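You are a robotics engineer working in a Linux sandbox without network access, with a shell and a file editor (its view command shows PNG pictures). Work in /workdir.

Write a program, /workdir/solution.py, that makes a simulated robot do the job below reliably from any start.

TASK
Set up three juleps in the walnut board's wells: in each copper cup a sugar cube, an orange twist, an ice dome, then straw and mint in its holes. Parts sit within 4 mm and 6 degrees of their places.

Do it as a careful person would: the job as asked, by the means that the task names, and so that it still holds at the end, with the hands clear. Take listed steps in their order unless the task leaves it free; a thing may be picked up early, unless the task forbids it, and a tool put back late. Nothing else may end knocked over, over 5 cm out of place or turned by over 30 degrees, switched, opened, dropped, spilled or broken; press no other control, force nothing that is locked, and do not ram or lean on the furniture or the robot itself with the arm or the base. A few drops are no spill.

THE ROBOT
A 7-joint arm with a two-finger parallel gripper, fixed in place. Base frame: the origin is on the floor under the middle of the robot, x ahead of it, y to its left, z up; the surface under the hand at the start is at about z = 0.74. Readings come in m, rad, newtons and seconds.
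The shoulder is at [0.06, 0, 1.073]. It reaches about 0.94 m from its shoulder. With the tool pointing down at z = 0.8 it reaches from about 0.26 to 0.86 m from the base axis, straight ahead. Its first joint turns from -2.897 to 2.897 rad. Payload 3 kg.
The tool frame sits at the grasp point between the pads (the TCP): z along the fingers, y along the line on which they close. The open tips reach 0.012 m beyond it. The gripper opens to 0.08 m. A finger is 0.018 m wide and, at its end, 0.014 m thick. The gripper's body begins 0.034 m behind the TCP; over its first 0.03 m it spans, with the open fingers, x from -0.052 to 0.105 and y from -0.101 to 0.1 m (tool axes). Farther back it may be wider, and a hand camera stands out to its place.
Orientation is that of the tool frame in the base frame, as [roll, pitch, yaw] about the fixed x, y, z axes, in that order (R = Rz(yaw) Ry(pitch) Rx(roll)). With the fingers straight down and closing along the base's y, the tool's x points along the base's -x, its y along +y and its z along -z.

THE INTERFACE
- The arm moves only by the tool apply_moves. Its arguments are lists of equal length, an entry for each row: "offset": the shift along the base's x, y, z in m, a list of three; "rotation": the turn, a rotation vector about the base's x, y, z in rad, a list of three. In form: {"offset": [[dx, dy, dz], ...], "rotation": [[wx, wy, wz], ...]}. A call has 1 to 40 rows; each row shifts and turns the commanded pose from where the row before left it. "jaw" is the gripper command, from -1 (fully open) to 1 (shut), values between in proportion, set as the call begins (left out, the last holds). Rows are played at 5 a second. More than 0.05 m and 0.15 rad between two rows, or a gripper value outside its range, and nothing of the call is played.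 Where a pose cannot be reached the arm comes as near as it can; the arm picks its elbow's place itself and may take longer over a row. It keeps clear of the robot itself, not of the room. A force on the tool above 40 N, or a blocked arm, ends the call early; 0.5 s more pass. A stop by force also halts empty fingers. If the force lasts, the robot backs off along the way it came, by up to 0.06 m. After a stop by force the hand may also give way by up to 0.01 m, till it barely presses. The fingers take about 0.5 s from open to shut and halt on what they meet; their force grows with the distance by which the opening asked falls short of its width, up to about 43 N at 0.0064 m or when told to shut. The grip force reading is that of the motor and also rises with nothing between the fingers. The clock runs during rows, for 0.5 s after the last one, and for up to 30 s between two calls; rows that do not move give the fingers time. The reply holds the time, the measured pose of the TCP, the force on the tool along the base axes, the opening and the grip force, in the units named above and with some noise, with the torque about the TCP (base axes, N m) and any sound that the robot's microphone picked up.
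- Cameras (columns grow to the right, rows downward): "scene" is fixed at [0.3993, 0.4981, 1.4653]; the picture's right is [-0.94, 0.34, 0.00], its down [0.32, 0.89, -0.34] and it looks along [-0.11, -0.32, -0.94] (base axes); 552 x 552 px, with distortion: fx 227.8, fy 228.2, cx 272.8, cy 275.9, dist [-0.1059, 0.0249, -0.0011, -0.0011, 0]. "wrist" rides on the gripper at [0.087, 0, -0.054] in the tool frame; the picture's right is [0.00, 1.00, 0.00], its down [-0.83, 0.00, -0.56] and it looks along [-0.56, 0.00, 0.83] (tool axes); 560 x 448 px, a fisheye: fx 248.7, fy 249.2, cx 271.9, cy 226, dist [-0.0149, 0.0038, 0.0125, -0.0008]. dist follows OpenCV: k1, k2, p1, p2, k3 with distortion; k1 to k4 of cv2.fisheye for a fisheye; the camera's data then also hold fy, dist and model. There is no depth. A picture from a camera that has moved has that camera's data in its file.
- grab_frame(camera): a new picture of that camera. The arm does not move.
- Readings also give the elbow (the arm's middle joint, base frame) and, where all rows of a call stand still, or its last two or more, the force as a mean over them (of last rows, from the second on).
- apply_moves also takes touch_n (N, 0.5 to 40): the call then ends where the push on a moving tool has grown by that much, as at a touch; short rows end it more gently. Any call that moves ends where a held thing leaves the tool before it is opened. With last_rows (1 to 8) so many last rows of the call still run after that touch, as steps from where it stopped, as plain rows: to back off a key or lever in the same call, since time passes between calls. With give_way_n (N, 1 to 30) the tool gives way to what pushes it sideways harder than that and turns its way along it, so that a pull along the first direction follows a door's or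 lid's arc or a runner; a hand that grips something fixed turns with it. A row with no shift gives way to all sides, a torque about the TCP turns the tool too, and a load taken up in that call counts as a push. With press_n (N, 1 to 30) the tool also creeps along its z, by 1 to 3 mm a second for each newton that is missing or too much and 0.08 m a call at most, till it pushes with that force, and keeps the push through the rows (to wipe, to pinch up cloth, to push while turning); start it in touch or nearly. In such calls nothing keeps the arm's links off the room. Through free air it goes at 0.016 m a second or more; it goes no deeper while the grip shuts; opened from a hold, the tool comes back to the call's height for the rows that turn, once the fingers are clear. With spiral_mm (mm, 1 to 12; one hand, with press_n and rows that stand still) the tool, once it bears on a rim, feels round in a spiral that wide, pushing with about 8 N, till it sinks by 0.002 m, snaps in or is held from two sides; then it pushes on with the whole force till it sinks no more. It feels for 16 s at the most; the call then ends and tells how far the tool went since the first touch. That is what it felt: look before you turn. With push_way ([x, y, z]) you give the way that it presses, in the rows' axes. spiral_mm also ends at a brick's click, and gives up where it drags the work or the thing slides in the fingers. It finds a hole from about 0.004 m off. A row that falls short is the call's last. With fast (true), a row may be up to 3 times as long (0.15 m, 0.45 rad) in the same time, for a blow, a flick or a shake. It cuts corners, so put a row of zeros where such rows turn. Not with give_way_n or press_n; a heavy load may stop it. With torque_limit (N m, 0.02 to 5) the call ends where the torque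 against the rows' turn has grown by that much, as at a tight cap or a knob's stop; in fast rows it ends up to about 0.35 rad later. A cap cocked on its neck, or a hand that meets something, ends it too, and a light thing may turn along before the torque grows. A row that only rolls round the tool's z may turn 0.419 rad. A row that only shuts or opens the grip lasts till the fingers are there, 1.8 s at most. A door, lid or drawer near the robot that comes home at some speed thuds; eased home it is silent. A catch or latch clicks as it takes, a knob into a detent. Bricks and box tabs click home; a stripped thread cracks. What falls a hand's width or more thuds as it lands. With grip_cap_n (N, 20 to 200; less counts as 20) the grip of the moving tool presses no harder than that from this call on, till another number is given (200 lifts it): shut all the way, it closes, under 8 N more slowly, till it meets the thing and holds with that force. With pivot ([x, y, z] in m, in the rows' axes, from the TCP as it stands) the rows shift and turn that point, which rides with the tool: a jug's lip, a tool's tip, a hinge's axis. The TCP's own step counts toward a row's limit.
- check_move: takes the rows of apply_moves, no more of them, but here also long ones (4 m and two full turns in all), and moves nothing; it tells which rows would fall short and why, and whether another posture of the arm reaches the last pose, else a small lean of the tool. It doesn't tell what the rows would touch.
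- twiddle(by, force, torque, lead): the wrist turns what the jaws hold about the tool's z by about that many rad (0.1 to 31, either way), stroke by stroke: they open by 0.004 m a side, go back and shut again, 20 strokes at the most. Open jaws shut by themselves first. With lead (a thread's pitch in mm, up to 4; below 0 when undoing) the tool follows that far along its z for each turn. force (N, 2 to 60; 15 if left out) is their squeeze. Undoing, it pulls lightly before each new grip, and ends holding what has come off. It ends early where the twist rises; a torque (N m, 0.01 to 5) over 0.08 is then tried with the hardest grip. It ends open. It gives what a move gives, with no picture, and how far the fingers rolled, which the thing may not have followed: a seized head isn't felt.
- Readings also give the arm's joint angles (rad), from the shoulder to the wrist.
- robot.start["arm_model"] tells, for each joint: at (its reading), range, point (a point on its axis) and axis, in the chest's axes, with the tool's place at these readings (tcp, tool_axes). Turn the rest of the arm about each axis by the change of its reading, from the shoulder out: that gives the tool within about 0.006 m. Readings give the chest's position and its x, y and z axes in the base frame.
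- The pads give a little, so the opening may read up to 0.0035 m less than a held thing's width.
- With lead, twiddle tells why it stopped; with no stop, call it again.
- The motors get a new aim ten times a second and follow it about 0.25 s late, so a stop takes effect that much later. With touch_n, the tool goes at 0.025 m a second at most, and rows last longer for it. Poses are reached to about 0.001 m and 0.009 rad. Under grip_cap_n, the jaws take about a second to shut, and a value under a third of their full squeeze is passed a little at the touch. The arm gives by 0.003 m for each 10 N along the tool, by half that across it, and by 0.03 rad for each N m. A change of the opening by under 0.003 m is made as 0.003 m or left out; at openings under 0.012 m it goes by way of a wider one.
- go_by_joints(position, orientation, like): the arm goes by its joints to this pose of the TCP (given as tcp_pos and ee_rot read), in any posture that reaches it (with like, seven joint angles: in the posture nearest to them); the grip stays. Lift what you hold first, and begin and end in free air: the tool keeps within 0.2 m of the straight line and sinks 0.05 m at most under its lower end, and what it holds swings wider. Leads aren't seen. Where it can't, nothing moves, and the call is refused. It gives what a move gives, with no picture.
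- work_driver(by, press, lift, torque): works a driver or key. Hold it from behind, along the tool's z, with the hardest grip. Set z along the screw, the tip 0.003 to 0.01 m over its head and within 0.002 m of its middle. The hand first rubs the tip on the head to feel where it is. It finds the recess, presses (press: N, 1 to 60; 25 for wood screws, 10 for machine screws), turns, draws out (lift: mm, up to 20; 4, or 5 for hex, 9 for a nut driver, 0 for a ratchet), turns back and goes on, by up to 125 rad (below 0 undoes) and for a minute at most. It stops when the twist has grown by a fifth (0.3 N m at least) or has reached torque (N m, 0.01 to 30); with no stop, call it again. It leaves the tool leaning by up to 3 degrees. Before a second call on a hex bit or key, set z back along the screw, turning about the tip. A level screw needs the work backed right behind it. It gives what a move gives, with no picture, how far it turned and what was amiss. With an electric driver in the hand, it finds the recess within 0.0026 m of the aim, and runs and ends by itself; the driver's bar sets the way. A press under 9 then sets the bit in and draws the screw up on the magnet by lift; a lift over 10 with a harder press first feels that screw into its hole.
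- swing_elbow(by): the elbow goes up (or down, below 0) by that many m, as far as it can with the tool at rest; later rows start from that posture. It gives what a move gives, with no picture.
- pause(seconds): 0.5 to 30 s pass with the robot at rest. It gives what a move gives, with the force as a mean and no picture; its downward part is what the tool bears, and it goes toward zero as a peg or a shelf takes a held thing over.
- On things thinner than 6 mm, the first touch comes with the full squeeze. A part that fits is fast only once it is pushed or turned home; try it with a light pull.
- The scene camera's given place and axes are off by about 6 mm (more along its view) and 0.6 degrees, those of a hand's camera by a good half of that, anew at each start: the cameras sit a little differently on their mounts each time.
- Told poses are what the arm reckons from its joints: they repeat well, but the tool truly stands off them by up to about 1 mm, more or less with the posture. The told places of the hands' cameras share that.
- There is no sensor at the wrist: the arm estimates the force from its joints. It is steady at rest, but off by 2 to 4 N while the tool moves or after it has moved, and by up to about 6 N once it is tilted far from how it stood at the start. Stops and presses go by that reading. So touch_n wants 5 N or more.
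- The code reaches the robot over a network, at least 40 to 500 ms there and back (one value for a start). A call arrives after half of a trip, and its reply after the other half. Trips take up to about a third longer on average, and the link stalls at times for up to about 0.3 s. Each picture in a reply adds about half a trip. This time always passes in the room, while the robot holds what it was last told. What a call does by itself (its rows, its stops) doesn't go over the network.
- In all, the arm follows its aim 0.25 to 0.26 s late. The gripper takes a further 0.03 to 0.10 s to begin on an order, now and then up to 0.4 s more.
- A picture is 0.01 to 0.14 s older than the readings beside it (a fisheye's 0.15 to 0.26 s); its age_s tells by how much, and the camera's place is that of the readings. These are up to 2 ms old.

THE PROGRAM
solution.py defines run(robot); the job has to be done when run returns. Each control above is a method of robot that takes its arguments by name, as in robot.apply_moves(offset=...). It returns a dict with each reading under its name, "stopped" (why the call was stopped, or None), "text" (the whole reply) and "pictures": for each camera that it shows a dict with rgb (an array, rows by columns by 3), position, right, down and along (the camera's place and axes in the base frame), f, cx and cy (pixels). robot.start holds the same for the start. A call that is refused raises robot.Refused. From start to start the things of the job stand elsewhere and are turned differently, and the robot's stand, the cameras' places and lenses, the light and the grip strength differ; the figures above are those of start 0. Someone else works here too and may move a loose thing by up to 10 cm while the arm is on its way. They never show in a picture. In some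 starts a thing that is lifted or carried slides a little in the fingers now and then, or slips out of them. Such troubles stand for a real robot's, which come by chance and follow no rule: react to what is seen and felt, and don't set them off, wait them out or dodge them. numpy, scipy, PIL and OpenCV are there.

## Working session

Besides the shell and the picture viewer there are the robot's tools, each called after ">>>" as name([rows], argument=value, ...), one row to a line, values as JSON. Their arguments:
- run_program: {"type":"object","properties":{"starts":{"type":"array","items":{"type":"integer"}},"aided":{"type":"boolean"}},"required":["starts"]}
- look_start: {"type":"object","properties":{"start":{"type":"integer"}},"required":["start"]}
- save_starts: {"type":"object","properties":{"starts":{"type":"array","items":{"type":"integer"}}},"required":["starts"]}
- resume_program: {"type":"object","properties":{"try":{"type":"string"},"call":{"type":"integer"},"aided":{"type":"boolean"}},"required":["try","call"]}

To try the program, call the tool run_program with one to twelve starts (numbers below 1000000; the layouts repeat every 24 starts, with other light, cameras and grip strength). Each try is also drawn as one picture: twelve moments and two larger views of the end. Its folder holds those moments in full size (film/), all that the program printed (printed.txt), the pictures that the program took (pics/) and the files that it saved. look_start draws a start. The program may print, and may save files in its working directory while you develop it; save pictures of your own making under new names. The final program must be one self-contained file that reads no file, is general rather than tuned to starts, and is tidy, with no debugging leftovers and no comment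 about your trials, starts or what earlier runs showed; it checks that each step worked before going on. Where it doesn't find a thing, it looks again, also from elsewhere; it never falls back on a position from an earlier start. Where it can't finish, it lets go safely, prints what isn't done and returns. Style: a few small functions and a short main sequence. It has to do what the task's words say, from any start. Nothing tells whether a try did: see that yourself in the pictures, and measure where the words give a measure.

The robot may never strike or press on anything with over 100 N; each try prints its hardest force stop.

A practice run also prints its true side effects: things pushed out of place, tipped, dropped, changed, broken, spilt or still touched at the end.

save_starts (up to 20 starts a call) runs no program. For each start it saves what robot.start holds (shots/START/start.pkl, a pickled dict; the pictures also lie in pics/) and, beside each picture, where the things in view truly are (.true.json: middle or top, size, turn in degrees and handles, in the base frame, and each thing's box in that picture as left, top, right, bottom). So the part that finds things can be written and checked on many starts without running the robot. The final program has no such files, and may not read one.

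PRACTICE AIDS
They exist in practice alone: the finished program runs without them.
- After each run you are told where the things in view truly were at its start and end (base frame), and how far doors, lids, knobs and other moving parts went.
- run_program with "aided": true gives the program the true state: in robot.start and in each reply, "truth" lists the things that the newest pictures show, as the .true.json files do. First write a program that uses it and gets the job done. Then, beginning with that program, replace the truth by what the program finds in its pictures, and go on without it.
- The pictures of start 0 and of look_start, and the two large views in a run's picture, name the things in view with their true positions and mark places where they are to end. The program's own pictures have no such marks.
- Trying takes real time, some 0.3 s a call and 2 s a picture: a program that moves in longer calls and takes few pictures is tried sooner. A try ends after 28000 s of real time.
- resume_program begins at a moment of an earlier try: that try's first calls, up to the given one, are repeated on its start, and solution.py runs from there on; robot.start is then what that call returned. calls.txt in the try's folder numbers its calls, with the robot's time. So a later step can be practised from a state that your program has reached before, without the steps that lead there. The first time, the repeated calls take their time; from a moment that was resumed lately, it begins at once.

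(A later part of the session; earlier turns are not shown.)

```bash
cd /workdir && cat src/h_plan.py src/h_push.py src/f_peek.py
```

```text
# ------------------------------------------------------------------ choosing a grip

def tips(pose):
    """The corners of the fingertips, seen along the line on which they close."""
    return pose([[-PAD[0], 0, FINGERTIP], [PAD[0], 0, FINGERTIP]])


def grasp_on(kind, tilt, yaw):
    """The tool's pose in a part's frame. Leaves, and things taken aslant, are held nearer to the fingertips."""
    if kind in (CUBE, TWIST):
        return Pose((kind.grip - PAD[2] + 0.004 * abs(tilt)) * UP, facing(yaw, tilt)).backed(PAD[2])
    return Pose(kind.grip * UP, facing(yaw, tilt)).backed(0.004 * (kind is MINT or abs(tilt) > 0.5))


def girth(part, tool):
    """How wide a part is between the pads of a tool at this pose. A stalk's crown is a little flattened."""
    return part.kind.width * (1 - 0.2 * (part.kind is MINT) * (part.way @ tool.R[:, 1]) ** 2)


def crown_grasps(stalk):
    """Tool poses that take a lying stalk by its leaves from any side, with the fingers beside its stem,
    each with a cost for how near to the pads' edges it holds them."""
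    crown, options = stalk.pose(CROWN * UP), []
    for yaw, tilt, roll in product(ALL_ROUND, np.outer([1, -1], [0.04, 0.12, 0.2, 0.32, 0.5, 0.75]).flat, (0.0, 0.2, -0.2)):
        R = facing(yaw, tilt) @ turn([roll, 0.0, 0.0])
        if stalk.way @ R[:, 2] < -0.8:
            continue
        stem = np.outer(np.linspace(-0.06, -0.01, 26), stalk.way @ R)
        stem = stem[np.abs(stem[:, 1]) > 0.012]
        for aside, depth in product((0.0, 0.005, -0.005, 0.0085, -0.0085), (0.001, 0.0065, 0.01, 0.014)):
            pose = Pose(crown - R @ [aside, 0.0, depth], R)
            beside = np.maximum(np.abs(stem[:, 0] + aside) - PAD[0], stem[:, 2] + depth - FINGERTIP)
            if (beside[np.abs(stem[:, 1]) < 0.036] > STEM_RADIUS + 0.0007).all():
                options.append((pose, 0.5 * abs(roll) + 80 * abs(aside) + 100 * depth))
    return options


def parting(kind):
    """The opening that lets go of a part."""
    return kind.opening if kind in (CUP, DOME, MINT) else kind.width + 0.005


def release_pose(kind, seat, grasp):
    """The tool's pose for letting go of a part over its seat, the fingertips just clear of the cup or the straw."""
    pose = seat @ grasp
    if kind in (CUP, STRAW) or (kind is MINT and abs(pose.R[:, 0] @ seat.R[:, 0]) > 0.99):
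        return pose
    top = seat.p[2] + (STICK + 0.003 if kind is MINT else CUP_HEIGHT - kind.seat[2] + 0.0015)
    return pose.shifted(UP * (top - tips(pose)[:, 2].min()))


def clear_of_counter(pose, kind):
    """The tool's pose, raised if the hand would touch the counter as it lets go of a part there."""
    return pose.shifted(UP * max(COUNTER + 0.002 - pose(hand_skin(parting(kind)))[:, 2].min(), 0.0))


def sight_line(grasp):
    """Points between the camera and the foot of a held stick, in the tool frame."""
    return np.linspace(LENS, grasp.inverse()(0.03 * UP), 40)[:-4]


class Planner:
    """Weighs tool poses by the room round the hand and by the arm's reach."""
    LIMIT = 11.0

    def __init__(self, joints, relief):
        self.joints, self.relief, self.shunned = joints, relief, []

    def cost(self, pose, hand):
        lean = np.arccos(np.clip(-pose.R[2, 2], -1, 1))
        if lean > 1.55:
            return np.inf
        failed = sum(np.linalg.norm(pose.p - other.p) < 0.012 and np.abs(pose.R - other.R).max() < 0.4
                     for other in self.shunned)
        return max(self.relief.fine(pose(hand)), self.relief.fine(pose.backed(0.04)(hand))) + 0.3 * lean ** 2 + 3 * failed

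    def strain(self, pose, rise):
        """The cost of reaching a pose, and the same pose this much higher, with the arm."""
        postures = []
        for near in (pose, pose.backed(0.03), pose.shifted(rise * UP)):
            postures.append(self.joints.solve(near))
            if postures[-1] is None:
                return np.inf
        forearm = self.joints.forearm(postures[0])
        return self.relief.fine(forearm) + 0.3 * self.relief.fine(forearm - 0.03 * UP) + 2 * ramp(postures[0][3], 0.8, 0.5)

    def costs(self, poses, hand, rise=0.025):
        """The cost of each pose; those out of reach, and those much worse than the best, count as impossible."""
        costs, best = np.array([self.cost(pose, hand) for pose in poses]), np.inf
        for k in np.argsort(costs):
            costs[k] += self.strain(poses[k], rise) if costs[k] < min(self.LIMIT, best + 4) else np.inf
            best = min(best, costs[k])
        return np.where(costs < self.LIMIT, costs, np.inf)

    def best(self, options, opening):
        """The least cost among poses that each bring a cost of their own, and the pose that has it."""
        hand, best = hand_skin(opening), (np.inf, None)
        for pose, cost in sorted(options, key=lambda option: option[1]):
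            for weigh in (lambda: self.cost(pose, hand), lambda: self.strain(pose, 0.02)):
                cost += weigh() if cost < min(best[0], self.LIMIT) else np.inf
            if cost < min(best[0], self.LIMIT):
                best = (cost, pose)
        return best

    def grasp(self, part, seat, at_pick, at_seat):
        """The cost of the best way to take a part to its seat, the grasp, and the seat's turn that goes with it,
        given what else stands about at either end."""
        kind, best = part.kind, (np.inf, None, 0.0)
        yaws, rise = np.array(kind.sides), 0.07 if kind in (DOME, STRAW, MINT) else 0.025
        spin = np.abs(wrap(yaws[:, None] - yaws))
        alike = np.abs(wrap(spin, 2 * np.pi / kind.turns)) < 1e-6
        turning = np.where(alike, 0.0 if kind.turns == ROUND else 0.3 * (spin > 0.1), np.inf)
        picking, seating = self.among(at_pick), self.among(at_seat)
        for rank, tilt in enumerate(kind.tilts):
            grasps = [grasp_on(kind, tilt, yaw) for yaw in yaws]
            slant = 0.15 * rank + 1.5 * (kind in (CUBE, TWIST) and rank > 0)
            if slant < best[0]:
                pick = picking.costs([part.pose @ grasp for grasp in grasps], hand_skin(kind.opening)) + slant
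                if pick.min() < best[0]:
                    hand = np.vstack([hand_skin(parting(kind))] + [sight_line(grasps[0])] * (kind is MINT))
                    total = pick[:, None] + turning + seating.costs([release_pose(kind, seat, g) for g in grasps], hand, rise)
                    i, j = np.unravel_index(total.argmin(), total.shape)
                    best = min(best, (total[i, j], grasps[i], yaws[j] - yaws[i]), key=lambda option: option[0])
        return best

    def poker(self, stalk, seat):
        """The cost of the best way to take a stalk and stir round a seat with it, the grasp, and the tool's axes there."""
        best = (np.inf, None, None)
        for tilt in (0.75, 0.62, 0.9, 1.1):
            grasps = [grasp_on(MINT, tilt, yaw) for yaw in ALL_ROUND]
            pick = self.costs([stalk.pose @ grasp for grasp in grasps], hand_skin(MINT.opening)) + tilt
            if pick.min() < best[0]:
                roaming = np.vstack([hand_skin(MINT.width) + way @ grasps[0].R for way in 0.016 * circle(4)])
                work = self.costs([seat @ grasp for grasp in grasps], roaming, 0.11)
                best = min(best, (pick.min() + work.min(), grasps[pick.argmin()], seat.R @ grasps[work.argmin()].R),
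                           key=lambda option: option[0])
        return best

    def among(self, parts):
        """A planner for which these parts stand about."""
        planner = copy(self)
        planner.relief = copy(self.relief).stand(parts)
        return planner


# ------------------------------------------------------------------ planning nudges

# A footprint holds a part's corners, counter-clockwise, and how far from its middle its weight rests.
FOOTPRINTS = {CUBE.name: (0.0075 * np.array([1 + 1j, -1 + 1j, -1 - 1j, 1 - 1j]), 0.0125),
              TWIST.name: (0.001 * np.array([12.5 + 7.5j, -12.5 + 7.5j, -9.5 - 7.5j, 9.5 - 7.5j]), 0.011)}


def outside(corners, points):
    """How far points lie outside convex outlines."""
    outward = -1j * np.exp(1j * np.angle(np.roll(corners, -1, -1) - corners))
    return ((points[..., None] - corners) / outward).real.max(-1)


def picked(values, by):
    """Along the last axis, the value for which by is least."""
    return np.take_along_axis(values, by.argmin(-1)[..., None], -1)[..., 0]


def nearest(corners, points):
    """The places on outlines that are nearest to points."""
    sides = np.roll(corners, -1, -1) - corners
    spots = corners + sides * np.clip(((points[..., None] - corners) / sides).real, 0, 1)
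    return picked(spots, np.abs(spots - points[..., None]))


class Nudger:
    """Plans pushes with a stalk's tip in a cup, and learns from them how far the tip is from where it should be.
    A state is an array of places and one of yaws, with a column for each part."""

    def __init__(self, kinds, goals, dice):
        self.shapes, self.spreads = (np.array([FOOTPRINTS[kind.name][k] for kind in kinds]) for k in (0, 1))
        self.periods, self.goals, self.dice = np.array([2 * np.pi / kind.turns for kind in kinds]), goals, dice
        self.offsets = self.scatter(0.0014, 400)

    def scatter(self, size, count):
        return size * (self.dice.normal(size=count) + 1j * self.dice.normal(size=count))

    def corners(self, places, yaws):
        return places[..., None] + np.exp(1j * yaws)[..., None] * self.shapes

    def misses(self, state, goals):
        """How far each part is from a goal, in shares of the 4 mm and 6 degrees that are allowed."""
        return np.hypot(np.abs(state[0] - goals[0]) / 0.004, wrap(state[1] - goals[1], self.periods) / np.radians(6))

    def badness(self, state):
        corners = self.corners(*state)
        rims = np.concatenate([corners, (corners + np.roll(corners, 1, -1)) / 2], -1)
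        overlap = -outside(corners[..., ::-1, None, :], rims).min((-2, -1)) if len(self.shapes) > 1 else 0.0
        return np.hypot(self.misses(state, self.goals), 0.5).sum(-1) + np.maximum(overlap, 0.0) / 0.0008

    def blocked(self, state, spots):
        """How likely a tip that comes down at these spots is to land on something."""
        gap = outside(self.corners(*state), spots[..., None]).min(-1) - STEM_RADIUS
        return np.maximum(ramp(gap, 0.0008, -0.0004), 0.5 * ramp(np.abs(spots) + STEM_RADIUS - CUP_INSIDE, 0.0, 0.002))

    def pushed(self, state, starts, ends):
        """The states after these strokes, and how far each of them jams a part against the wall."""
        places, yaws = (np.tile(values, (len(starts), 1)) for values in state)
        for tip in np.linspace(starts, ends, 24)[..., None]:
            corners = self.corners(places, yaws)
            touch, outermost = nearest(corners, tip), picked(corners, -np.abs(corners))
            for spot, way, depth in ((touch - places, touch - tip, STEM_RADIUS - np.abs(touch - tip)),
                                     (outermost - places, -outermost, np.abs(outermost) - CUP_INSIDE)):
                way = way / (np.abs(way) + 1e-9)
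                lever = (spot.conjugate() * way).imag / self.spreads
                share = np.maximum(depth, 0.0) / (1 + lever ** 2)
                places, yaws = places + share * way, yaws + share * lever / self.spreads
        return (places, yaws), np.maximum(STEM_RADIUS - np.abs(touch - tip) - 0.0008, 0.0).max(-1)

    def outcomes(self, state, starts, ends):
        after, jam = self.pushed(state, starts, ends)
        return self.badness(after) + jam / 0.001 + 15 * np.abs(ends - starts)

    def strokes(self, state, count):
        """Strokes that begin in a free spot and end against a part."""
        starts = CUP_INSIDE * np.sqrt(self.dice.random(20 * count)) * np.exp(2j * np.pi * self.dice.random(20 * count))
        ends = starts + self.dice.uniform(0.002, 0.013, 20 * count) * np.exp(2j * np.pi * self.dice.random(20 * count))
        useful = (self.blocked(state, starts) < 0.1) & (outside(self.corners(*state), ends[:, None]).min(1) < STEM_RADIUS)
        return starts[useful][:count], ends[useful][:count]

    def plan(self, state):
        """The start and end of the stroke that does most good, with the next one in mind."""
        starts, ends = self.strokes(state, 2500)
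        costs = self.outcomes(state, starts, ends) + 3 * self.blocked(state, starts[:, None] + self.scatter(
            self.offsets.std() / 1.4, 40)).mean(1)
        kept = np.r_[np.argsort(costs)[:110], :40]
        starts, ends = (spots[kept] - self.offsets.mean() for spots in (starts, ends))
        costs = (self.outcomes(state, *((spots[:, None] + self.offsets[:16]).ravel() for spots in (starts, ends)))
                 .reshape(-1, 16).mean(1) + 3 * self.blocked(state, starts[:, None] + self.offsets).mean(1))
        stuck = costs.min() > self.badness(state) - 0.03 * self.misses(state, self.goals).max() ** 2
        if stuck:
            kept = np.r_[np.argsort(costs)[:4], len(costs) - 12:len(costs)]
            for k, *after in zip(kept, *self.pushed(state, *(spots[kept] + self.offsets.mean() for spots in (starts, ends)))[0]):
                costs[k] -= max(self.badness(after) - self.outcomes(after, *self.strokes(after, 400)).min(), 0.0)
        return starts[costs.argmin()], ends[costs.argmin()]

    def learn(self, before, start, end, after):
        """Takes in what a stroke did; end is None where the tip landed on something."""
        landed = self.blocked(before, start + self.offsets)
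        if end is None:
            weights = landed + 0.05
        else:
            misses = self.misses(self.pushed(before, start + self.offsets, end + self.offsets)[0], after)
            weights = (1.1 - landed) / (1 + (misses ** 2).sum(1) / 0.35 ** 2) ** 2
        self.offsets = self.dice.choice(self.offsets, 400, p=weights / weights.sum()) + self.scatter(0.0004, 400)


# ------------------------------------------------------------------ looking into a cup

# Places and directions on a cup's floor are complex numbers. An edge model lists places, heights and normals.

def cube_edges():
    points, normals = rectangle(CUBE_SIDE / 2, CUBE_SIDE / 2, 0.001)
    return points @ [1, 1j, 0], np.full(len(points), CUBE_SIDE), normals @ [1, 1j, 0]


def twist_edges(roll=0.0):
    """The edges of the coiled peel that show from above, when it has rolled this far round its axis."""
    radius, pitch, band, first, last = 0.0072, 0.00925, 0.0074, -0.1, 12.1

    def along(angle):
        return pitch * (angle - (first + last) / 2) / (2 * np.pi)

    rim, flat, across = np.arange(first, last, 0.14), np.arange(-1, 6) * np.pi - roll, np.linspace(-0.35, 0.35, 6) * band
    lines = np.r_[first, last, flat[(flat > first + 0.3) & (flat < last - 0.3)]]
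    rim = rim[np.abs(np.sin(rim + roll)) > 0.55]
    angle = np.r_[rim, rim, np.repeat(lines, len(across))]
    x = along(angle) + np.r_[np.repeat([-band / 2, band / 2], len(rim)), np.tile(across, len(lines))]
    normals = np.r_[np.tile(radius * np.sin(rim + roll) + 0.5j * pitch / np.pi, 2), np.full(len(lines) * len(across), 1j)]
    above = np.arange(3)[:, None] * 2 * np.pi + (-angle - roll) % (2 * np.pi) - roll
    hidden = ((above > first) & (above < last) & (np.abs(along(above) - x) < band / 2 + 0.001)).any(0)
    shown = ~hidden | (np.sin(angle + roll) > -0.15)
    return ((x + 1j * radius * np.cos(angle + roll))[shown], radius * (1 + np.sin(angle + roll))[shown],
            (normals / np.abs(normals))[shown])


class Peek:
    """A cup's floor as one picture shows it: the edges on it with their doubled angles, and how grey it is."""

    def __init__(self, picture, floor):
        self.grid, self.lens = Grid(np.zeros(2), 0.033, 0.0003), floor.inverse()(picture.place)
        pixels = picture.pixels(floor(self.grid.points(0.0)))
        tones = cv2.remap(np.float32(picture.rgb), pixels, None, cv2.INTER_CUBIC) @ [[1, 6, 0], [1, -6, -6], [1, 0, 6]]
        dx, dy = (ndimage.gaussian_filter(tones, (1.1, 1.1, 0), order=order) for order in ((0, 1, 0), (1, 0, 0)))
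        edges = ((dx + 1j * dy) ** 2).sum(2)
        edges /= ndimage.gaussian_filter(np.abs(edges), 5) + 2 * np.median(np.abs(edges)) + 1e-6
        grey = ramp(ndimage.gaussian_filter(picture.at(picture.red, pixels), 2), 0.3, 0.05)
        self.layers = np.float32(np.dstack([edges.real, edges.imag, grey]))

    def at(self, places, heights):
        lens = complex(*self.lens[:2])
        seen = lens + (places - lens) * self.lens[2] / (self.lens[2] - heights)
        return Picture.at(self.layers, self.grid.cells(np.stack([seen.real, seen.imag], -1)))

    def score(self, model, places, yaws, grey):
        """How well an edge model fits at these places and yaws, with a weight for being greyer than what is round it."""
        points, heights, normals = model
        turned = np.exp(1j * yaws)[:, None]
        found, wanted = self.at(places[:, None] + turned * points, heights), (turned * normals) ** 2
        inner, outer = (self.at(places[:, None] + turned * points[::4] * scale, heights[::4])[..., 2].mean(1)
                        for scale in (0.65, 1.3))
        return (np.sqrt(np.maximum(found[..., 0] * wanted.real + found[..., 1] * wanted.imag, 0.0)).mean(1)
                + grey * (inner - 0.5 * outer - 1))


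def match(peeks, model, grey):
    """The best score of an edge model on a cup's floor, with its place and yaw."""
    steps, around = np.arange(-0.018, 0.0181, 0.001), np.array(list(product((-1, 0, 1), repeat=3)))
    places, yaws = (grid.ravel() for grid in np.meshgrid(steps + 1j * steps[:, None], np.arange(-7, 8) * 0.12))
    inside = np.abs(places[:, None] + np.exp(1j * yaws)[:, None] * model[0][::5]).max(1) < CUP_INSIDE + 0.003
    places, yaws = places[inside], yaws[inside]
    for step in (0.5, 0.3, 0.2, 0.12, 0.07, 0.0):
        scores = np.mean([peek.score(model, places, yaws, grey) for peek in peeks], axis=0)
        top = np.argsort(-scores)[:int(60 * step) + 1]
        places = (places[top, None] + 0.001 * step * (around @ [1, 1j, 0])).ravel()
        yaws = (yaws[top, None] + 0.1 * step * around[:, 2]).ravel()
    return scores.max(), places[0], yaws[0]


def fit_in_cup(kind, pictures, floor):
    """The cube or twist that lies on a cup's floor."""
    model, grey = (cube_edges(), 0.5) if kind is CUBE else (twist_edges(), 0.0)
    score, place, yaw = match([Peek(picture, floor) for picture in pictures], model, grey)
    return Part(kind, floor([place.real, place.imag, 0.0]), bearing(floor.R[:, 0]) + yaw, quality=score)
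```

```bash
cd /workdir && cat src/i_hand.py src/j_count.py; cat exp/log.py exp/p1.py
```

```text
# ------------------------------------------------------------------ moving, looking and gripping

class Trouble(Exception):
    """Something that keeps a step from going as planned."""


class Missing(Trouble):
    """A trouble that another go at the step wouldn't mend."""


class Hand(Arm):
    """The arm with its camera and its load. It keeps clear of what its relief holds."""

    def __init__(self, robot):
        super().__init__(robot)
        self.mount, self.white, self.relief = np.zeros(6), None, None
        self.load = self.held = self.span = None
        self.sights, self.dice = [], np.random.default_rng(0)

    def shape(self):
        """Points on the hand and its load, in the tool frame."""
        load = [self.held(skin(self.load.kind, 0.004))] if self.load else []
        return np.vstack([hand_skin(self.width)] + load)

    def headroom(self, pose, shape):
        return self.relief.headroom(pose(shape)) if self.relief else 0.0

    def holds(self, kind):
        """A straw is held too lightly for the grip force to tell; the camera checks on that."""
        return abs(self.width - self.span) < 0.004 and (self.squeeze > 3 or kind is STRAW)

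    def check_load(self):
        if self.load and not self.holds(self.load.kind):
            raise Trouble(f"a {self.load.kind.name} slipped from the fingers")

    def go(self, *poses, **options):
        arrived = self.move(*poses, **options)
        self.check_load()
        if not arrived:
            raise Trouble("the arm was stopped on its way")

    def within_reach(self, pose):
        """The pose, drawn towards the middle of the arm's range as far as it has to be."""
        way = heading(self.joints.azimuth(pose.p)) * np.sign(0.55 - apart(pose.p, self.joints.shoulder))
        nearer = (pose.shifted(pull * way) for pull in np.arange(0, 0.3, 0.015))
        return next((near for near in nearer if self.joints.solve(near) is not None), pose)

    def pass_over(self, goal):
        """Goes to a pose, over whatever stands in the way; tells whether the joints could follow."""
        shape, path = self.shape(), [self.aim] + self.steps(self.aim, goal, 0.015)
        rises, way = [self.headroom(pose, shape) for pose in path], []
        if max(rises) > 0.001:
            level = max(pose.p[2] + max(rise, 0.0) for pose, rise in zip(path, rises))
            way = [self.within_reach(Pose(at_height(end.p, level), end.R)) for end in (self.aim, self.aim, goal, goal)]
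        arrived = self.move(*way, goal, goal, goal, goal)
        self.check_load()
        if self.stopped:
            raise Trouble("the arm met something on its way")
        return arrived

    def aloft(self, pose):
        """A pose like this one, high over the counter and at an easy reach."""
        return self.within_reach(Pose(at_height(self.joints.shoulder, 1.09) + 0.47 * heading(self.joints.azimuth(pose.p)),
                                      pose.R))

    def travel(self, goal):
        """Goes to a pose; where the arm has wound itself up on the way, it unwinds high over the counter."""
        if self.pass_over(goal) and self.joints.swivel(self.q) < 0.5 and abs(self.q[0]) < 2.6:
            return
        if self.pass_over(self.aloft(self.aim)) or self.pose.p[2] > 0.97:
            self.by_joints(self.aloft(goal))
        if not self.pass_over(goal):
            raise Trouble("the arm couldn't get to a place")

    def frame(self):
        self.rest()
        self.check_load()
        data = self.robot.grab_frame(camera="wrist")["pictures"]["wrist"]
        self.sights.append((self.pose.R, told_axes(data)))
        return data, self.pose, self.width

    def snap(self):
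        """A picture, with the tool's pose as the camera's data tell it, which is finer than the arm's reading."""
        data, pose, width = self.frame()
        tool = Pose(pose.p, told_axes(data).T @ tool_from_camera(self.sights)[0])
        return Picture(data, tool, width, self.mount, self.white)

    def level(self, axes):
        """Rocks the wrist until it comes to rest along these axes, more exactly than it can be told to."""
        goal = Pose(self.aim.p, tool_from_camera(self.sights)[1] @ axes)
        for slack in np.linspace(0.0008, 0.002, 50):
            if (np.linalg.norm(self.pose.R[:, 2] - goal.R[:, 2]) < slack + 0.0004
                    and np.linalg.norm(self.snap().tool.R[:, 2] - axes[:, 2]) < slack):
                return
            self.go(Pose(goal.p, turn(self.dice.uniform(-0.04, 0.04, 3)) @ goal.R), goal)

    def settle(self, goal, slack=0.0004):
        """Nudges the load until its foot stands over the goal's, making up for the play in the joints."""
        for allowed in np.linspace(slack, 2 * slack, 16):
            miss = goal.p - (self.pose @ self.held).p
            if np.hypot(*miss[:2]) < allowed:
                return
            self.go(self.aim.shifted(np.clip(0.8 * miss, -0.002, 0.002) * [1, 1, 0]))

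    def viewpoint(self, lens, yaw, tilt):
        """The pose that takes the camera to a place, or as near as the arm and the things on the counter let it."""
        azimuth, shape = self.joints.azimuth(lens), self.shape()
        yaw = azimuth + np.clip(0.8 + wrap(yaw - azimuth - 0.8), -1.85, 3.45)
        way = heading(azimuth) * np.sign(0.55 - apart(lens, self.joints.shoulder))
        for pull, lean in product(np.arange(0, 0.3, 0.02), (0.0, 0.15, 0.3)):
            R = turn(lean * np.cross(UP, way)) @ facing(yaw, tilt)
            pose = Pose(lens + pull * way - R @ LENS, R)
            pose = pose.shifted(UP * max(self.headroom(pose, shape), 0.0))
            if self.joints.solve(pose) is not None:
                return pose
        return self.aim

    def look(self, lens, yaw, tilt=0.0):
        self.travel(self.viewpoint(lens, yaw, tilt))
        return self.snap()

    def look_round(self, spot, yaw, height=0.16, spread=0.3):
        """Three pictures of a spot from above, facing along yaw unless another way gets nearer."""
        best = (np.inf, [])
        for aside in (0.0, 0.5 * np.pi, -0.5 * np.pi, np.pi):
            lenses = spot + height * (UP + spread * np.array([[-1.1, 1, 0], [-1.1, -1, 0], [0.4, 0, 0]])
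                                      @ turn((yaw + aside) * UP).T)
            poses = [self.viewpoint(lens, yaw + aside, -0.15) for lens in lenses]
            miss = sum(2 * apart(pose(LENS), lens) + 0.5 * (pose(LENS) - lens)[2] for pose, lens in zip(poses, lenses))
            best = min(best, (miss + 0.01 * abs(aside), poses), key=lambda option: option[0])
            if best[0] < 0.03:
                break
        pictures = []
        for pose in best[1]:
            self.travel(pose)
            pictures.append(self.snap())
        return pictures

    def firmness(self):
        """The grip force, as the mean of a few readings."""
        readings = []
        for _ in range(4):
            self.play(self.aim)
            readings.append(self.squeeze)
        return np.mean(readings)

    def pinch_lightly(self, kind):
        """The jaws stop only roughly where asked, and would crush a straw if asked for less than its width.
        So they close to about that width until they happen to bite, and the bite lasts through a small lift."""
        here = self.aim
        for spare in np.r_[np.linspace(0.0004, 0.0001, 30), np.linspace(0.0001, 0.0, 15)]:
            self.open(kind.pinch + spare, rows=5)
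            if self.squeeze > 0.9 and self.firmness() > 1.3:
                self.go(here.shifted(0.004 * UP))
                if self.firmness() > 1.1:
                    self.go(here)
                    return True
                self.go(here)
            elif self.width < kind.width - 0.0008:
                return False
            self.open(self.dice.uniform(0.013, kind.opening))
        return False

    def grip(self, part, grasp):
        """Closes on a part and works out how it sits between the pads."""
        self.span = girth(part, self.pose)
        if part.kind is STRAW:
            caught = self.pinch_lightly(STRAW)
        else:
            self.open(part.kind.pinch + self.span - part.kind.width)
            self.play(self.aim)
            caught = self.holds(part.kind)
        if not caught:
            raise Trouble(f"the fingers missed a {part.kind.name}")
        off = self.snap().tool.inverse() @ part.pose @ grasp
        self.load = part
        self.held = Pose(off.p * [1, 0, 1], turn(turn_vector(off.R) * [0, 1, 0])) @ grasp.inverse()

    def release(self):
        """Lets go, and draws the fingers back. A stalk is first loosened, so that it can't fall sideways."""
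        part, self.load = self.load, None
        part.pose = self.pose @ self.held
        if part.kind is MINT:
            self.open(self.width + 0.003, rows=4)
        self.open(parting(part.kind))
        self.go(self.aim, self.aim.backed(0.04), stride=0.015)


# ------------------------------------------------------------------ knowing the counter

class Counter:
    """The board, the parts that lie loose, and those that have been put in their places."""

    def __init__(self, hand, middle, far):
        self.hand, self.middle, self.far = hand, middle, far
        self.board, self.loose, self.placed = None, [], [{}, {}, {}]
        self.planner = None

    def things(self, *but):
        placed = [part for well in self.placed for part in well.values()]
        return [part for part in [self.board, *self.loose, *placed] if part not in but]

    def refresh(self):
        self.hand.relief.stand(self.things(self.hand.load))

    def host(self, kind, well):
        """What carries a part of this kind, or None while that is missing."""
        return self.board if kind is CUP else self.placed[well].get(DOME if kind in (STRAW, MINT) else CUP)

    def place(self, kind, well):
        """Where a part belongs on the board."""
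        stack = {CUP, kind, DOME} if kind in (STRAW, MINT) else {CUP, kind}
        return self.board.pose @ Pose(np.sum([part.seat for part in stack], 0) + [(well - 1) * WELL_PITCH, 0, 0], np.eye(3))

    def seat(self, kind, well):
        """Where a part has to go, the way that what carries it has come to stand."""
        host, place = self.host(kind, well), self.place(kind, well)
        if host.kind is DOME:
            return Pose(host.pose(kind.seat), turn(host.yaw * UP))
        if kind is DOME:  # the stalk is going to lean to the left
            place = place.shifted(0.0008 * place.R[:, 0])
        return place if kind is CUP else place.shifted(0.6 * at_height(host.foot - self.place(CUP, well).p, 0.0))

    def floor(self, well):
        """The middle of a cup's floor, with the board's axes."""
        return Pose(at_height(self.placed[well][CUP].foot, self.place(CUBE, well).p[2]), self.board.pose.R)

    def contents(self, well, pictures):
        """The cube and twist that have been put into a cup, as far as the pictures show them there."""
        return sure([fit_in_cup(kind, pictures, self.floor(well)) for kind in (CUBE, TWIST) if kind in self.placed[well]], 0.5)

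    def plan(self, part, seat, host=None, *gone):
        """The cost of taking a part to a seat, the grasp, and the turn of the seat that goes with it."""
        open_host = host if part.kind in (CUBE, TWIST, DOME) else None
        return self.planner.grasp(part, seat, self.things(part, *gone), self.things(part, open_host, *gone))

    def choose(self, options, part):
        """The cost of the best of the tool's poses at a part, and the grasp that it makes."""
        cost, pose = self.planner.among(self.things(part)).best(options, part.kind.opening)
        return cost, pose and part.pose.inverse() @ pose

    def note(self, kind, pictures, middle, reach):
        """Replaces what was known of a kind's loose parts round a place by what the pictures show."""
        placed = [well[kind] for well in self.placed if kind in well]
        kept = [part for part in self.loose if part.kind is kind and apart(part.middle, middle) >= reach]
        seen = [part.face(self.far - np.pi / 2) if kind in (CUBE, TWIST, DOME) else part
                for part in find(kind, pictures, middle, reach)
                if all(np.linalg.norm(part.middle - other.middle) > 0.015 for other in placed + kept)]
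        self.loose = [part for part in self.loose if part.kind is not kind] + (kept + seen)[:3 - len(placed)]

    def look_about(self, kinds, spot):
        """Looks for the loose parts of these kinds round a place."""
        self.hand.open(0.06)
        pictures = self.hand.look_round(at_height(spot, COUNTER), self.hand.joints.split(self.hand.aim)[1], 0.28)
        for kind in kinds:
            self.note(kind, pictures, spot, 0.17)
        self.refresh()

    def sweep(self, shift=0.0):
        """Pictures of the whole working area, taken in rows."""
        far, left = heading(self.far), heading(self.far + np.pi / 2)
        rows = ((-0.21, np.linspace(0.32, -0.38, 11), 0.0), (-0.03, np.linspace(-0.38, 0.32, 11), 0.0),
                (0.1, np.linspace(0.26, -0.3, 9), np.pi))
        return [self.hand.look(self.middle + (depth + shift + 0.02 * (-1) ** k) * far + side * left + 1.07 * UP,
                               self.far + yaw, -0.25)
                for depth, sides, yaw in rows for k, side in enumerate(sides)]

    def search(self, kinds, pictures):
        for kind in kinds:
            self.note(kind, pictures, self.middle - 0.1 * heading(self.far) - 0.03 * heading(self.far + np.pi / 2), 0.45)


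def overview(hand, shift):
    """Frames from high over the counter, all round the front of the robot."""
    frames = []
    for azimuth, radius, yaw in ((-0.1, 0.42, 0), (0.15, 0.55, 0.7), (0.4, 0.45, 0), (0.6, 0.58, -0.7),
                                 (0.85, 0.45, 0), (1.05, 0.58, 0.7), (1.35, 0.45, 0)):
        lens = at_height(hand.joints.shoulder, 1.14) + (radius + shift) * heading(azimuth)
        hand.travel(hand.viewpoint(lens, azimuth + yaw, -0.15))
        frames.append(hand.frame())
    return frames


def survey(hand):
    """Measures the camera's mount, then finds the parts and all that stands round them."""
    for shift in (0.0, 0.06, -0.05):
        frames = overview(hand, shift)
        hand.white = white_of([frame[0] for frame in frames])
        pictures = [Picture(*frame, hand.mount, hand.white) for frame in frames]
        hand.mount = calibrate(pictures)
        domes = np.array([dome.foot for dome in find(DOME, pictures, np.array([0.45, 0.3, 0.0]), 0.55)[:3]])
        if len(domes) >= 2:
            break
    else:
        raise Trouble("the ice domes are nowhere to be seen")
    middle = at_height(domes.mean(0), 0.0)
    row = np.linalg.svd((domes - domes.mean(0))[:, :2])[2][0]
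    counter = Counter(hand, middle, bearing(middle) + wrap(bearing(row) + np.pi / 2 - bearing(middle), np.pi))
    for shift in (0.0, -0.05):
        pictures = counter.sweep(shift)
        boards = find(BOARD, pictures, middle - 0.12 * heading(counter.far), 0.4)
        if boards:
            break
    else:
        raise Trouble("the board is nowhere to be seen")
    counter.board = boards[0].face(counter.far - np.pi / 2)
    counter.search(KINDS[1:], pictures)
    hand.relief = Relief(surfaces(pictures), plain_marble(pictures, middle), counter.things(), middle,
                         heading(counter.far))
    counter.planner = Planner(hand.joints, hand.relief)
    return counter


# ---------------------------------------------------------------- development log
import pickle, sys, traceback, time
np.set_printoptions(linewidth=200, suppress=True, precision=1)
LOG = dict(frames=[], events=[], calls=[], tag=[], truth={})
_out = open('log.txt', 'w')
def say(*a):
    _print('%4d %6.1f' % (len(LOG['calls']), LOG['calls'][-1]['time_s'] if LOG['calls'] else 0), *a, file=_out, flush=True)
_print = print
def print(*a):
    say('PRINT', *a)
NAMES = {'copper cup': 'cup', 'sugar cube': 'cube', 'orange twist': 'twist', 'ice dome': 'dome', 'straw': 'straw', 'mint stalk': 'mint', 'walnut board': 'board'}
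def true_of(part, at=None):
    at = part.middle if at is None else at
    T = [t for t in LOG.get('T', []) if NAMES[part.kind.name] in t['name'] and 'block' not in t['name']]
    return min(T, key=lambda t: np.linalg.norm(t['centre'] - at), default=None)
def versus(part):
    t = true_of(part)
    if t is None: return 'no truth'
    return 'true-est %s yaw %.0f tilt %d' % ((t['centre'] - part.middle) * 1e3, np.degrees(wrap(np.radians(t['yaw']) - part.yaw, 2 * np.pi / part.kind.turns)), t['tilt'])
class Spy:
    def __init__(s, robot): s.r = robot; s.start = robot.start; s.Refused = robot.Refused
    def __getattr__(s, name):
        f = getattr(s.r, name)
        def call(**k):
            r = f(**k)
            LOG['calls'].append({**{q: r.get(q) for q in ('time_s', 'tcp_pos', 'ee_rot', 'contact_force', 'grip_width', 'finger_force', 'stopped', 'joint angles', 'sound')}, 'name': name, 'tag': '/'.join(LOG['tag'])})
            if r.get('time_s') is None: LOG['calls'][-1]['time_s'] = LOG['calls'][-2]['time_s']
            if name == 'grab_frame': LOG['T'] = r.get('truth', [])
            if r.get('stopped'): say('STOP', '/'.join(LOG['tag']), r['stopped'][:150], r.get('contact_force'), r.get('tcp_pos'))
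            if name not in ('grab_frame', 'apply_moves'): say('CALL', name, r['text'][:100].replace('\n', ' '))
            elif 'short' in r['text']: say('SHORT', '/'.join(LOG['tag']), r['text'][:160].replace('\n', ' '))
            if r.get('sound'): say('SOUND', r['sound'])
            return r
        return call
def traced(name, after=None, owner=None):
    f = getattr(owner, name) if owner else globals()[name]
    def g(*a, **k):
        LOG['tag'].append(name)
        try: r = f(*a, **k)
        finally: LOG['tag'].pop()
        if after: after(r, *a, **k)
        return r
    setattr(owner, name, g) if owner else globals().__setitem__(name, g)
def _frame(r, hand):
    rec = dict(call=len(LOG['calls']), p=hand.pose.p, R=hand.pose.R, width=hand.width, tag='/'.join(LOG['tag']), truth=LOG['T'], step=LOG.get('step'),
               load=hand.load and hand.load.kind.name, held=hand.load and tuple(hand.held), cam={k: v for k, v in r[0].items() if k != 'rgb'})
    LOG['frames'].append(rec); LOG['mount'], LOG['white'] = hand.mount, hand.white
    if hand.load:
        q = Part(hand.load.kind, [0, 0, 0]); q.pose = hand.pose @ hand.held; t = true_of(q)
        if t: say('   held', rec['tag'], 'off', (t['centre'] - q.middle) @ hand.pose.R * 1e3, 'tilt %d/%.0f' % (t['tilt'], np.degrees(np.arccos(min(q.way[2], 1)))), 'yaw %.0f' % np.degrees(wrap(np.radians(t['yaw']) - q.yaw, 2 * np.pi / q.kind.turns)), 'w %.1f f %.1f' % (hand.width * 1e3, hand.squeeze), 'level', turn_vector(q.pose.R @ turn(-q.yaw * UP))[:2] * 1e3 if q.way[2] > 0.99 else '')
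def _inspect(r, counter, kind, well):
    seat = counter.place(kind, well); q = Part(kind, seat.p, bearing(seat.R[:, 0]))
    say('   inspect', kind.name, well, 'TRUE vs seat:', versus(q), '| seen', r and ('foot %s mid %s yaw %.1f tilt %.1f q %.2f' % ((r.foot - seat.p) @ seat.R * 1e3, (r.middle - q.middle) @ seat.R * 1e3, np.degrees(wrap(r.yaw - q.yaw, 2 * np.pi / kind.turns)), np.degrees(np.arccos(r.way[2])), r.quality)))
    LOG['events'].append(('inspect', len(LOG['frames']), kind.name, well, tuple(seat), true_of(q)))
def _survey(c, hand):
    say('survey mount', hand.mount * 1e3, [(NAMES[k.name], sum(p.kind is k for p in c.loose)) for k in KINDS[1:]], 'board %.0f' % np.degrees(wrap(c.board.yaw - c.far + np.pi / 2)))
    LOG['counter'] = c
traced('frame', _frame, Hand)
traced('survey', _survey)
traced('inspect', _inspect)
traced('look_closely', lambda r, c, part, *a: say('   close', versus(part)))
traced('plan', lambda r, c, part, *a, **k: len(a) > 2 or say('   plan', part.middle * 1e3, '%.1f' % r[0], '' if r[1] is None else 'tilt %.2f' % np.arccos(-r[1].R[2, 2])), Counter)
traced('look_about', lambda r, c, kinds, spot: say('   about', [p.middle * 1e3 for p in c.loose if p.kind in kinds]), Counter)
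traced('still_shows', lambda r, *a: r or say('   NOT THERE'))
traced('fit_held_cup', lambda r, pic, pose: say('   fit_cup q %.2f' % r.quality, 'moved', (r.foot - pose.p) @ pic.tool.R * 1e3, versus(r)))
def _level(r, h, axes): say('   level', (h.pose.R[:, 2] - axes[:, 2]) * 1e3, (told_axes(LOG['frames'][-1]['cam']).T @ tool_from_camera(h.sights)[0])[:, 2] * 1e3 - axes[:, 2] * 1e3)
traced('level', _level, Hand)
traced('settle', lambda r, h, goal, *a: say('   settle', (goal.p - (h.pose @ h.held).p)[:2] * 1e3), Hand)
traced('pinch_lightly', lambda r, h, *a: say('   pinch', r, h.width, h.squeeze), Hand)
traced('grip', None, Hand)
traced('fit_held', lambda r, pic, kind, pose: say('   fit_held q %.2f' % r.quality, 'moved', (r.foot - pose.p) @ pic.tool.R * 1e3, versus(r)))
traced('choose', lambda r, c, o, part: say('   choose', part.middle * 1e3, '%.1f' % r[0], r[1] and r[1].inverse()(CROWN * UP) * 1e3), Counter)
traced('lay_out', lambda r, *a: say('   laid out'))
for _n in ('take', 'fetch', 'set_cup', 'set_dome', 'drop_in', 'thread_in', 'stand_up', 'recover', 'measure_load', 'put_back', 'reseat', 'set_down'): traced(_n)
_fit = fit
def fit(counter, kind, well):
    LOG['step'] = (kind.name, well); say('FIT', kind.name, well); return _fit(counter, kind, well)
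_run = run
def run(robot):
    t = time.time()
    try: _run(Spy(robot))
    except Exception: say(traceback.format_exc()); _print('CRASH')
    say('END real %.0f' % (time.time() - t))
    c = LOG.pop('counter', None)
    if c: LOG.update(middle=c.middle, far=c.far, fixed=c.hand.relief.fixed, counter_map=c.hand.relief.counter, seats={(k.name, w): tuple(c.seat(k, w)) for k in KINDS[1:] for w in range(3) if c.host(k, w)})
    LOG['sights'] = c and c.hand.sights
    LOG['start'] = {k: v for k, v in robot.start.items() if k != 'pictures'}
    pickle.dump(LOG, open('log.pkl', 'wb'))
traced('fit_cup_and_well', lambda r, pic, pose, seat: say('   gap q %.2f' % r[0].quality, 'cup', ((r[0].foot - pose.p) @ pic.tool.R * 1e3)[:2], 'well', ((r[1].p - seat.p) @ pic.tool.R * 1e3)[:2]))
traced('feel_in', lambda r, *a: r or say('   CAUGHT'))

def _contents(r, c, well, pictures):
    fl = c.floor(well)
    for p in r:
        pl = c.place(p.kind, well)
        say('   see', p.kind.name, 'q %.2f' % p.quality, versus(p), 'err', (p.foot - pl.p) @ pl.R[:, :2] * 1e3, '%.1f' % np.degrees(wrap(p.yaw - bearing(pl.R[:, 0]), 2 * np.pi / p.kind.turns)), 'lens', fl.inverse()(pictures[-1].place) * 1e3)
    LOG['events'].append(('see', len(LOG['frames']), len(pictures), tuple(fl), [(p.kind.name, tuple(p.pose), p.quality) for p in r], [t for t in LOG['T'] if apart(t['centre'], fl.p) < 0.03]))
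traced('contents', _contents, Counter)
def _poke(r, hand, axes, middle, s, e):
    C = [c for c in LOG['calls'][-6:] if c['tag'].endswith('poke')][-3:]
    tips = [(Pose(np.array(c['tcp_pos']), Rotation.from_euler('xyz', c['ee_rot']).as_matrix()) @ hand.held).p for c in C]
    say('   poke', r, (s - middle)[:2] * 1e3, (e - middle)[:2] * 1e3, 'miss', (tips[0] - s) * 1e3, (tips[1] - e) * 1e3)
    LOG['events'].append(('poke', len(LOG['frames']), s, e, tips, middle))
traced('poke', _poke)
traced('poker', lambda r, pl, stalk, seat: say('   poker', stalk.middle * 1e3, '%.1f' % r[0]), Planner)
traced('nudge')

rng = np.random.default_rng(5)
GOAL, N = {}, [0, 0]
_place = Counter.place
def place(self, kind, well):
    p = _place(self, kind, well)
    if kind.name in GOAL: d, a = GOAL[kind.name]; p = Pose(p(d), p.R @ turn(a * UP))
    return p
Counter.place = place
_next = next_stroke
def next_stroke(counter, well, parts):
    stroke = _next(counter, well, parts); kind = TWIST if TWIST in counter.placed[well] else CUBE
    N[0] += 1; N[1] += 1
    for _ in range(5):
        if (not stroke or N[1] > 7 and GOAL) and (N[0] < 9 or GOAL):
            say('DONE after', N[1] - 1); N[1] = 1
            if GOAL: GOAL.clear()
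            else: GOAL[kind.name] = ((rng.uniform([-0.01, 0, 0], [0.01, 0.016, 0]), rng.uniform(-0.6, 0.6)) if kind is CUBE else (rng.uniform([-0.004, -0.001, 0], [0.004, 0.002, 0]), rng.choice([-1, 1]) * rng.uniform(0.12, 0.25)))
            stroke = _next(counter, well, parts)
    return stroke
Hand.level = lambda *a: None
def _run(robot):
    global rng
    hand = Hand(robot); counter = survey(hand); rng = np.random.default_rng(int(counter.far * 1e5) % 1000)
    fit(counter, CUP, 1)
    for kind in (CUBE, TWIST):
        LOG['step'] = (kind.name, 1); N[:] = 0, 0
        for _ in range(6):
            try:
                if kind not in counter.placed[1]: bring(counter, kind, 1)
                elif N[0] == 0: nudge(counter, 1)
            except Trouble as t: print(t); recover(counter, kind, 1)
        GOAL.clear()
```

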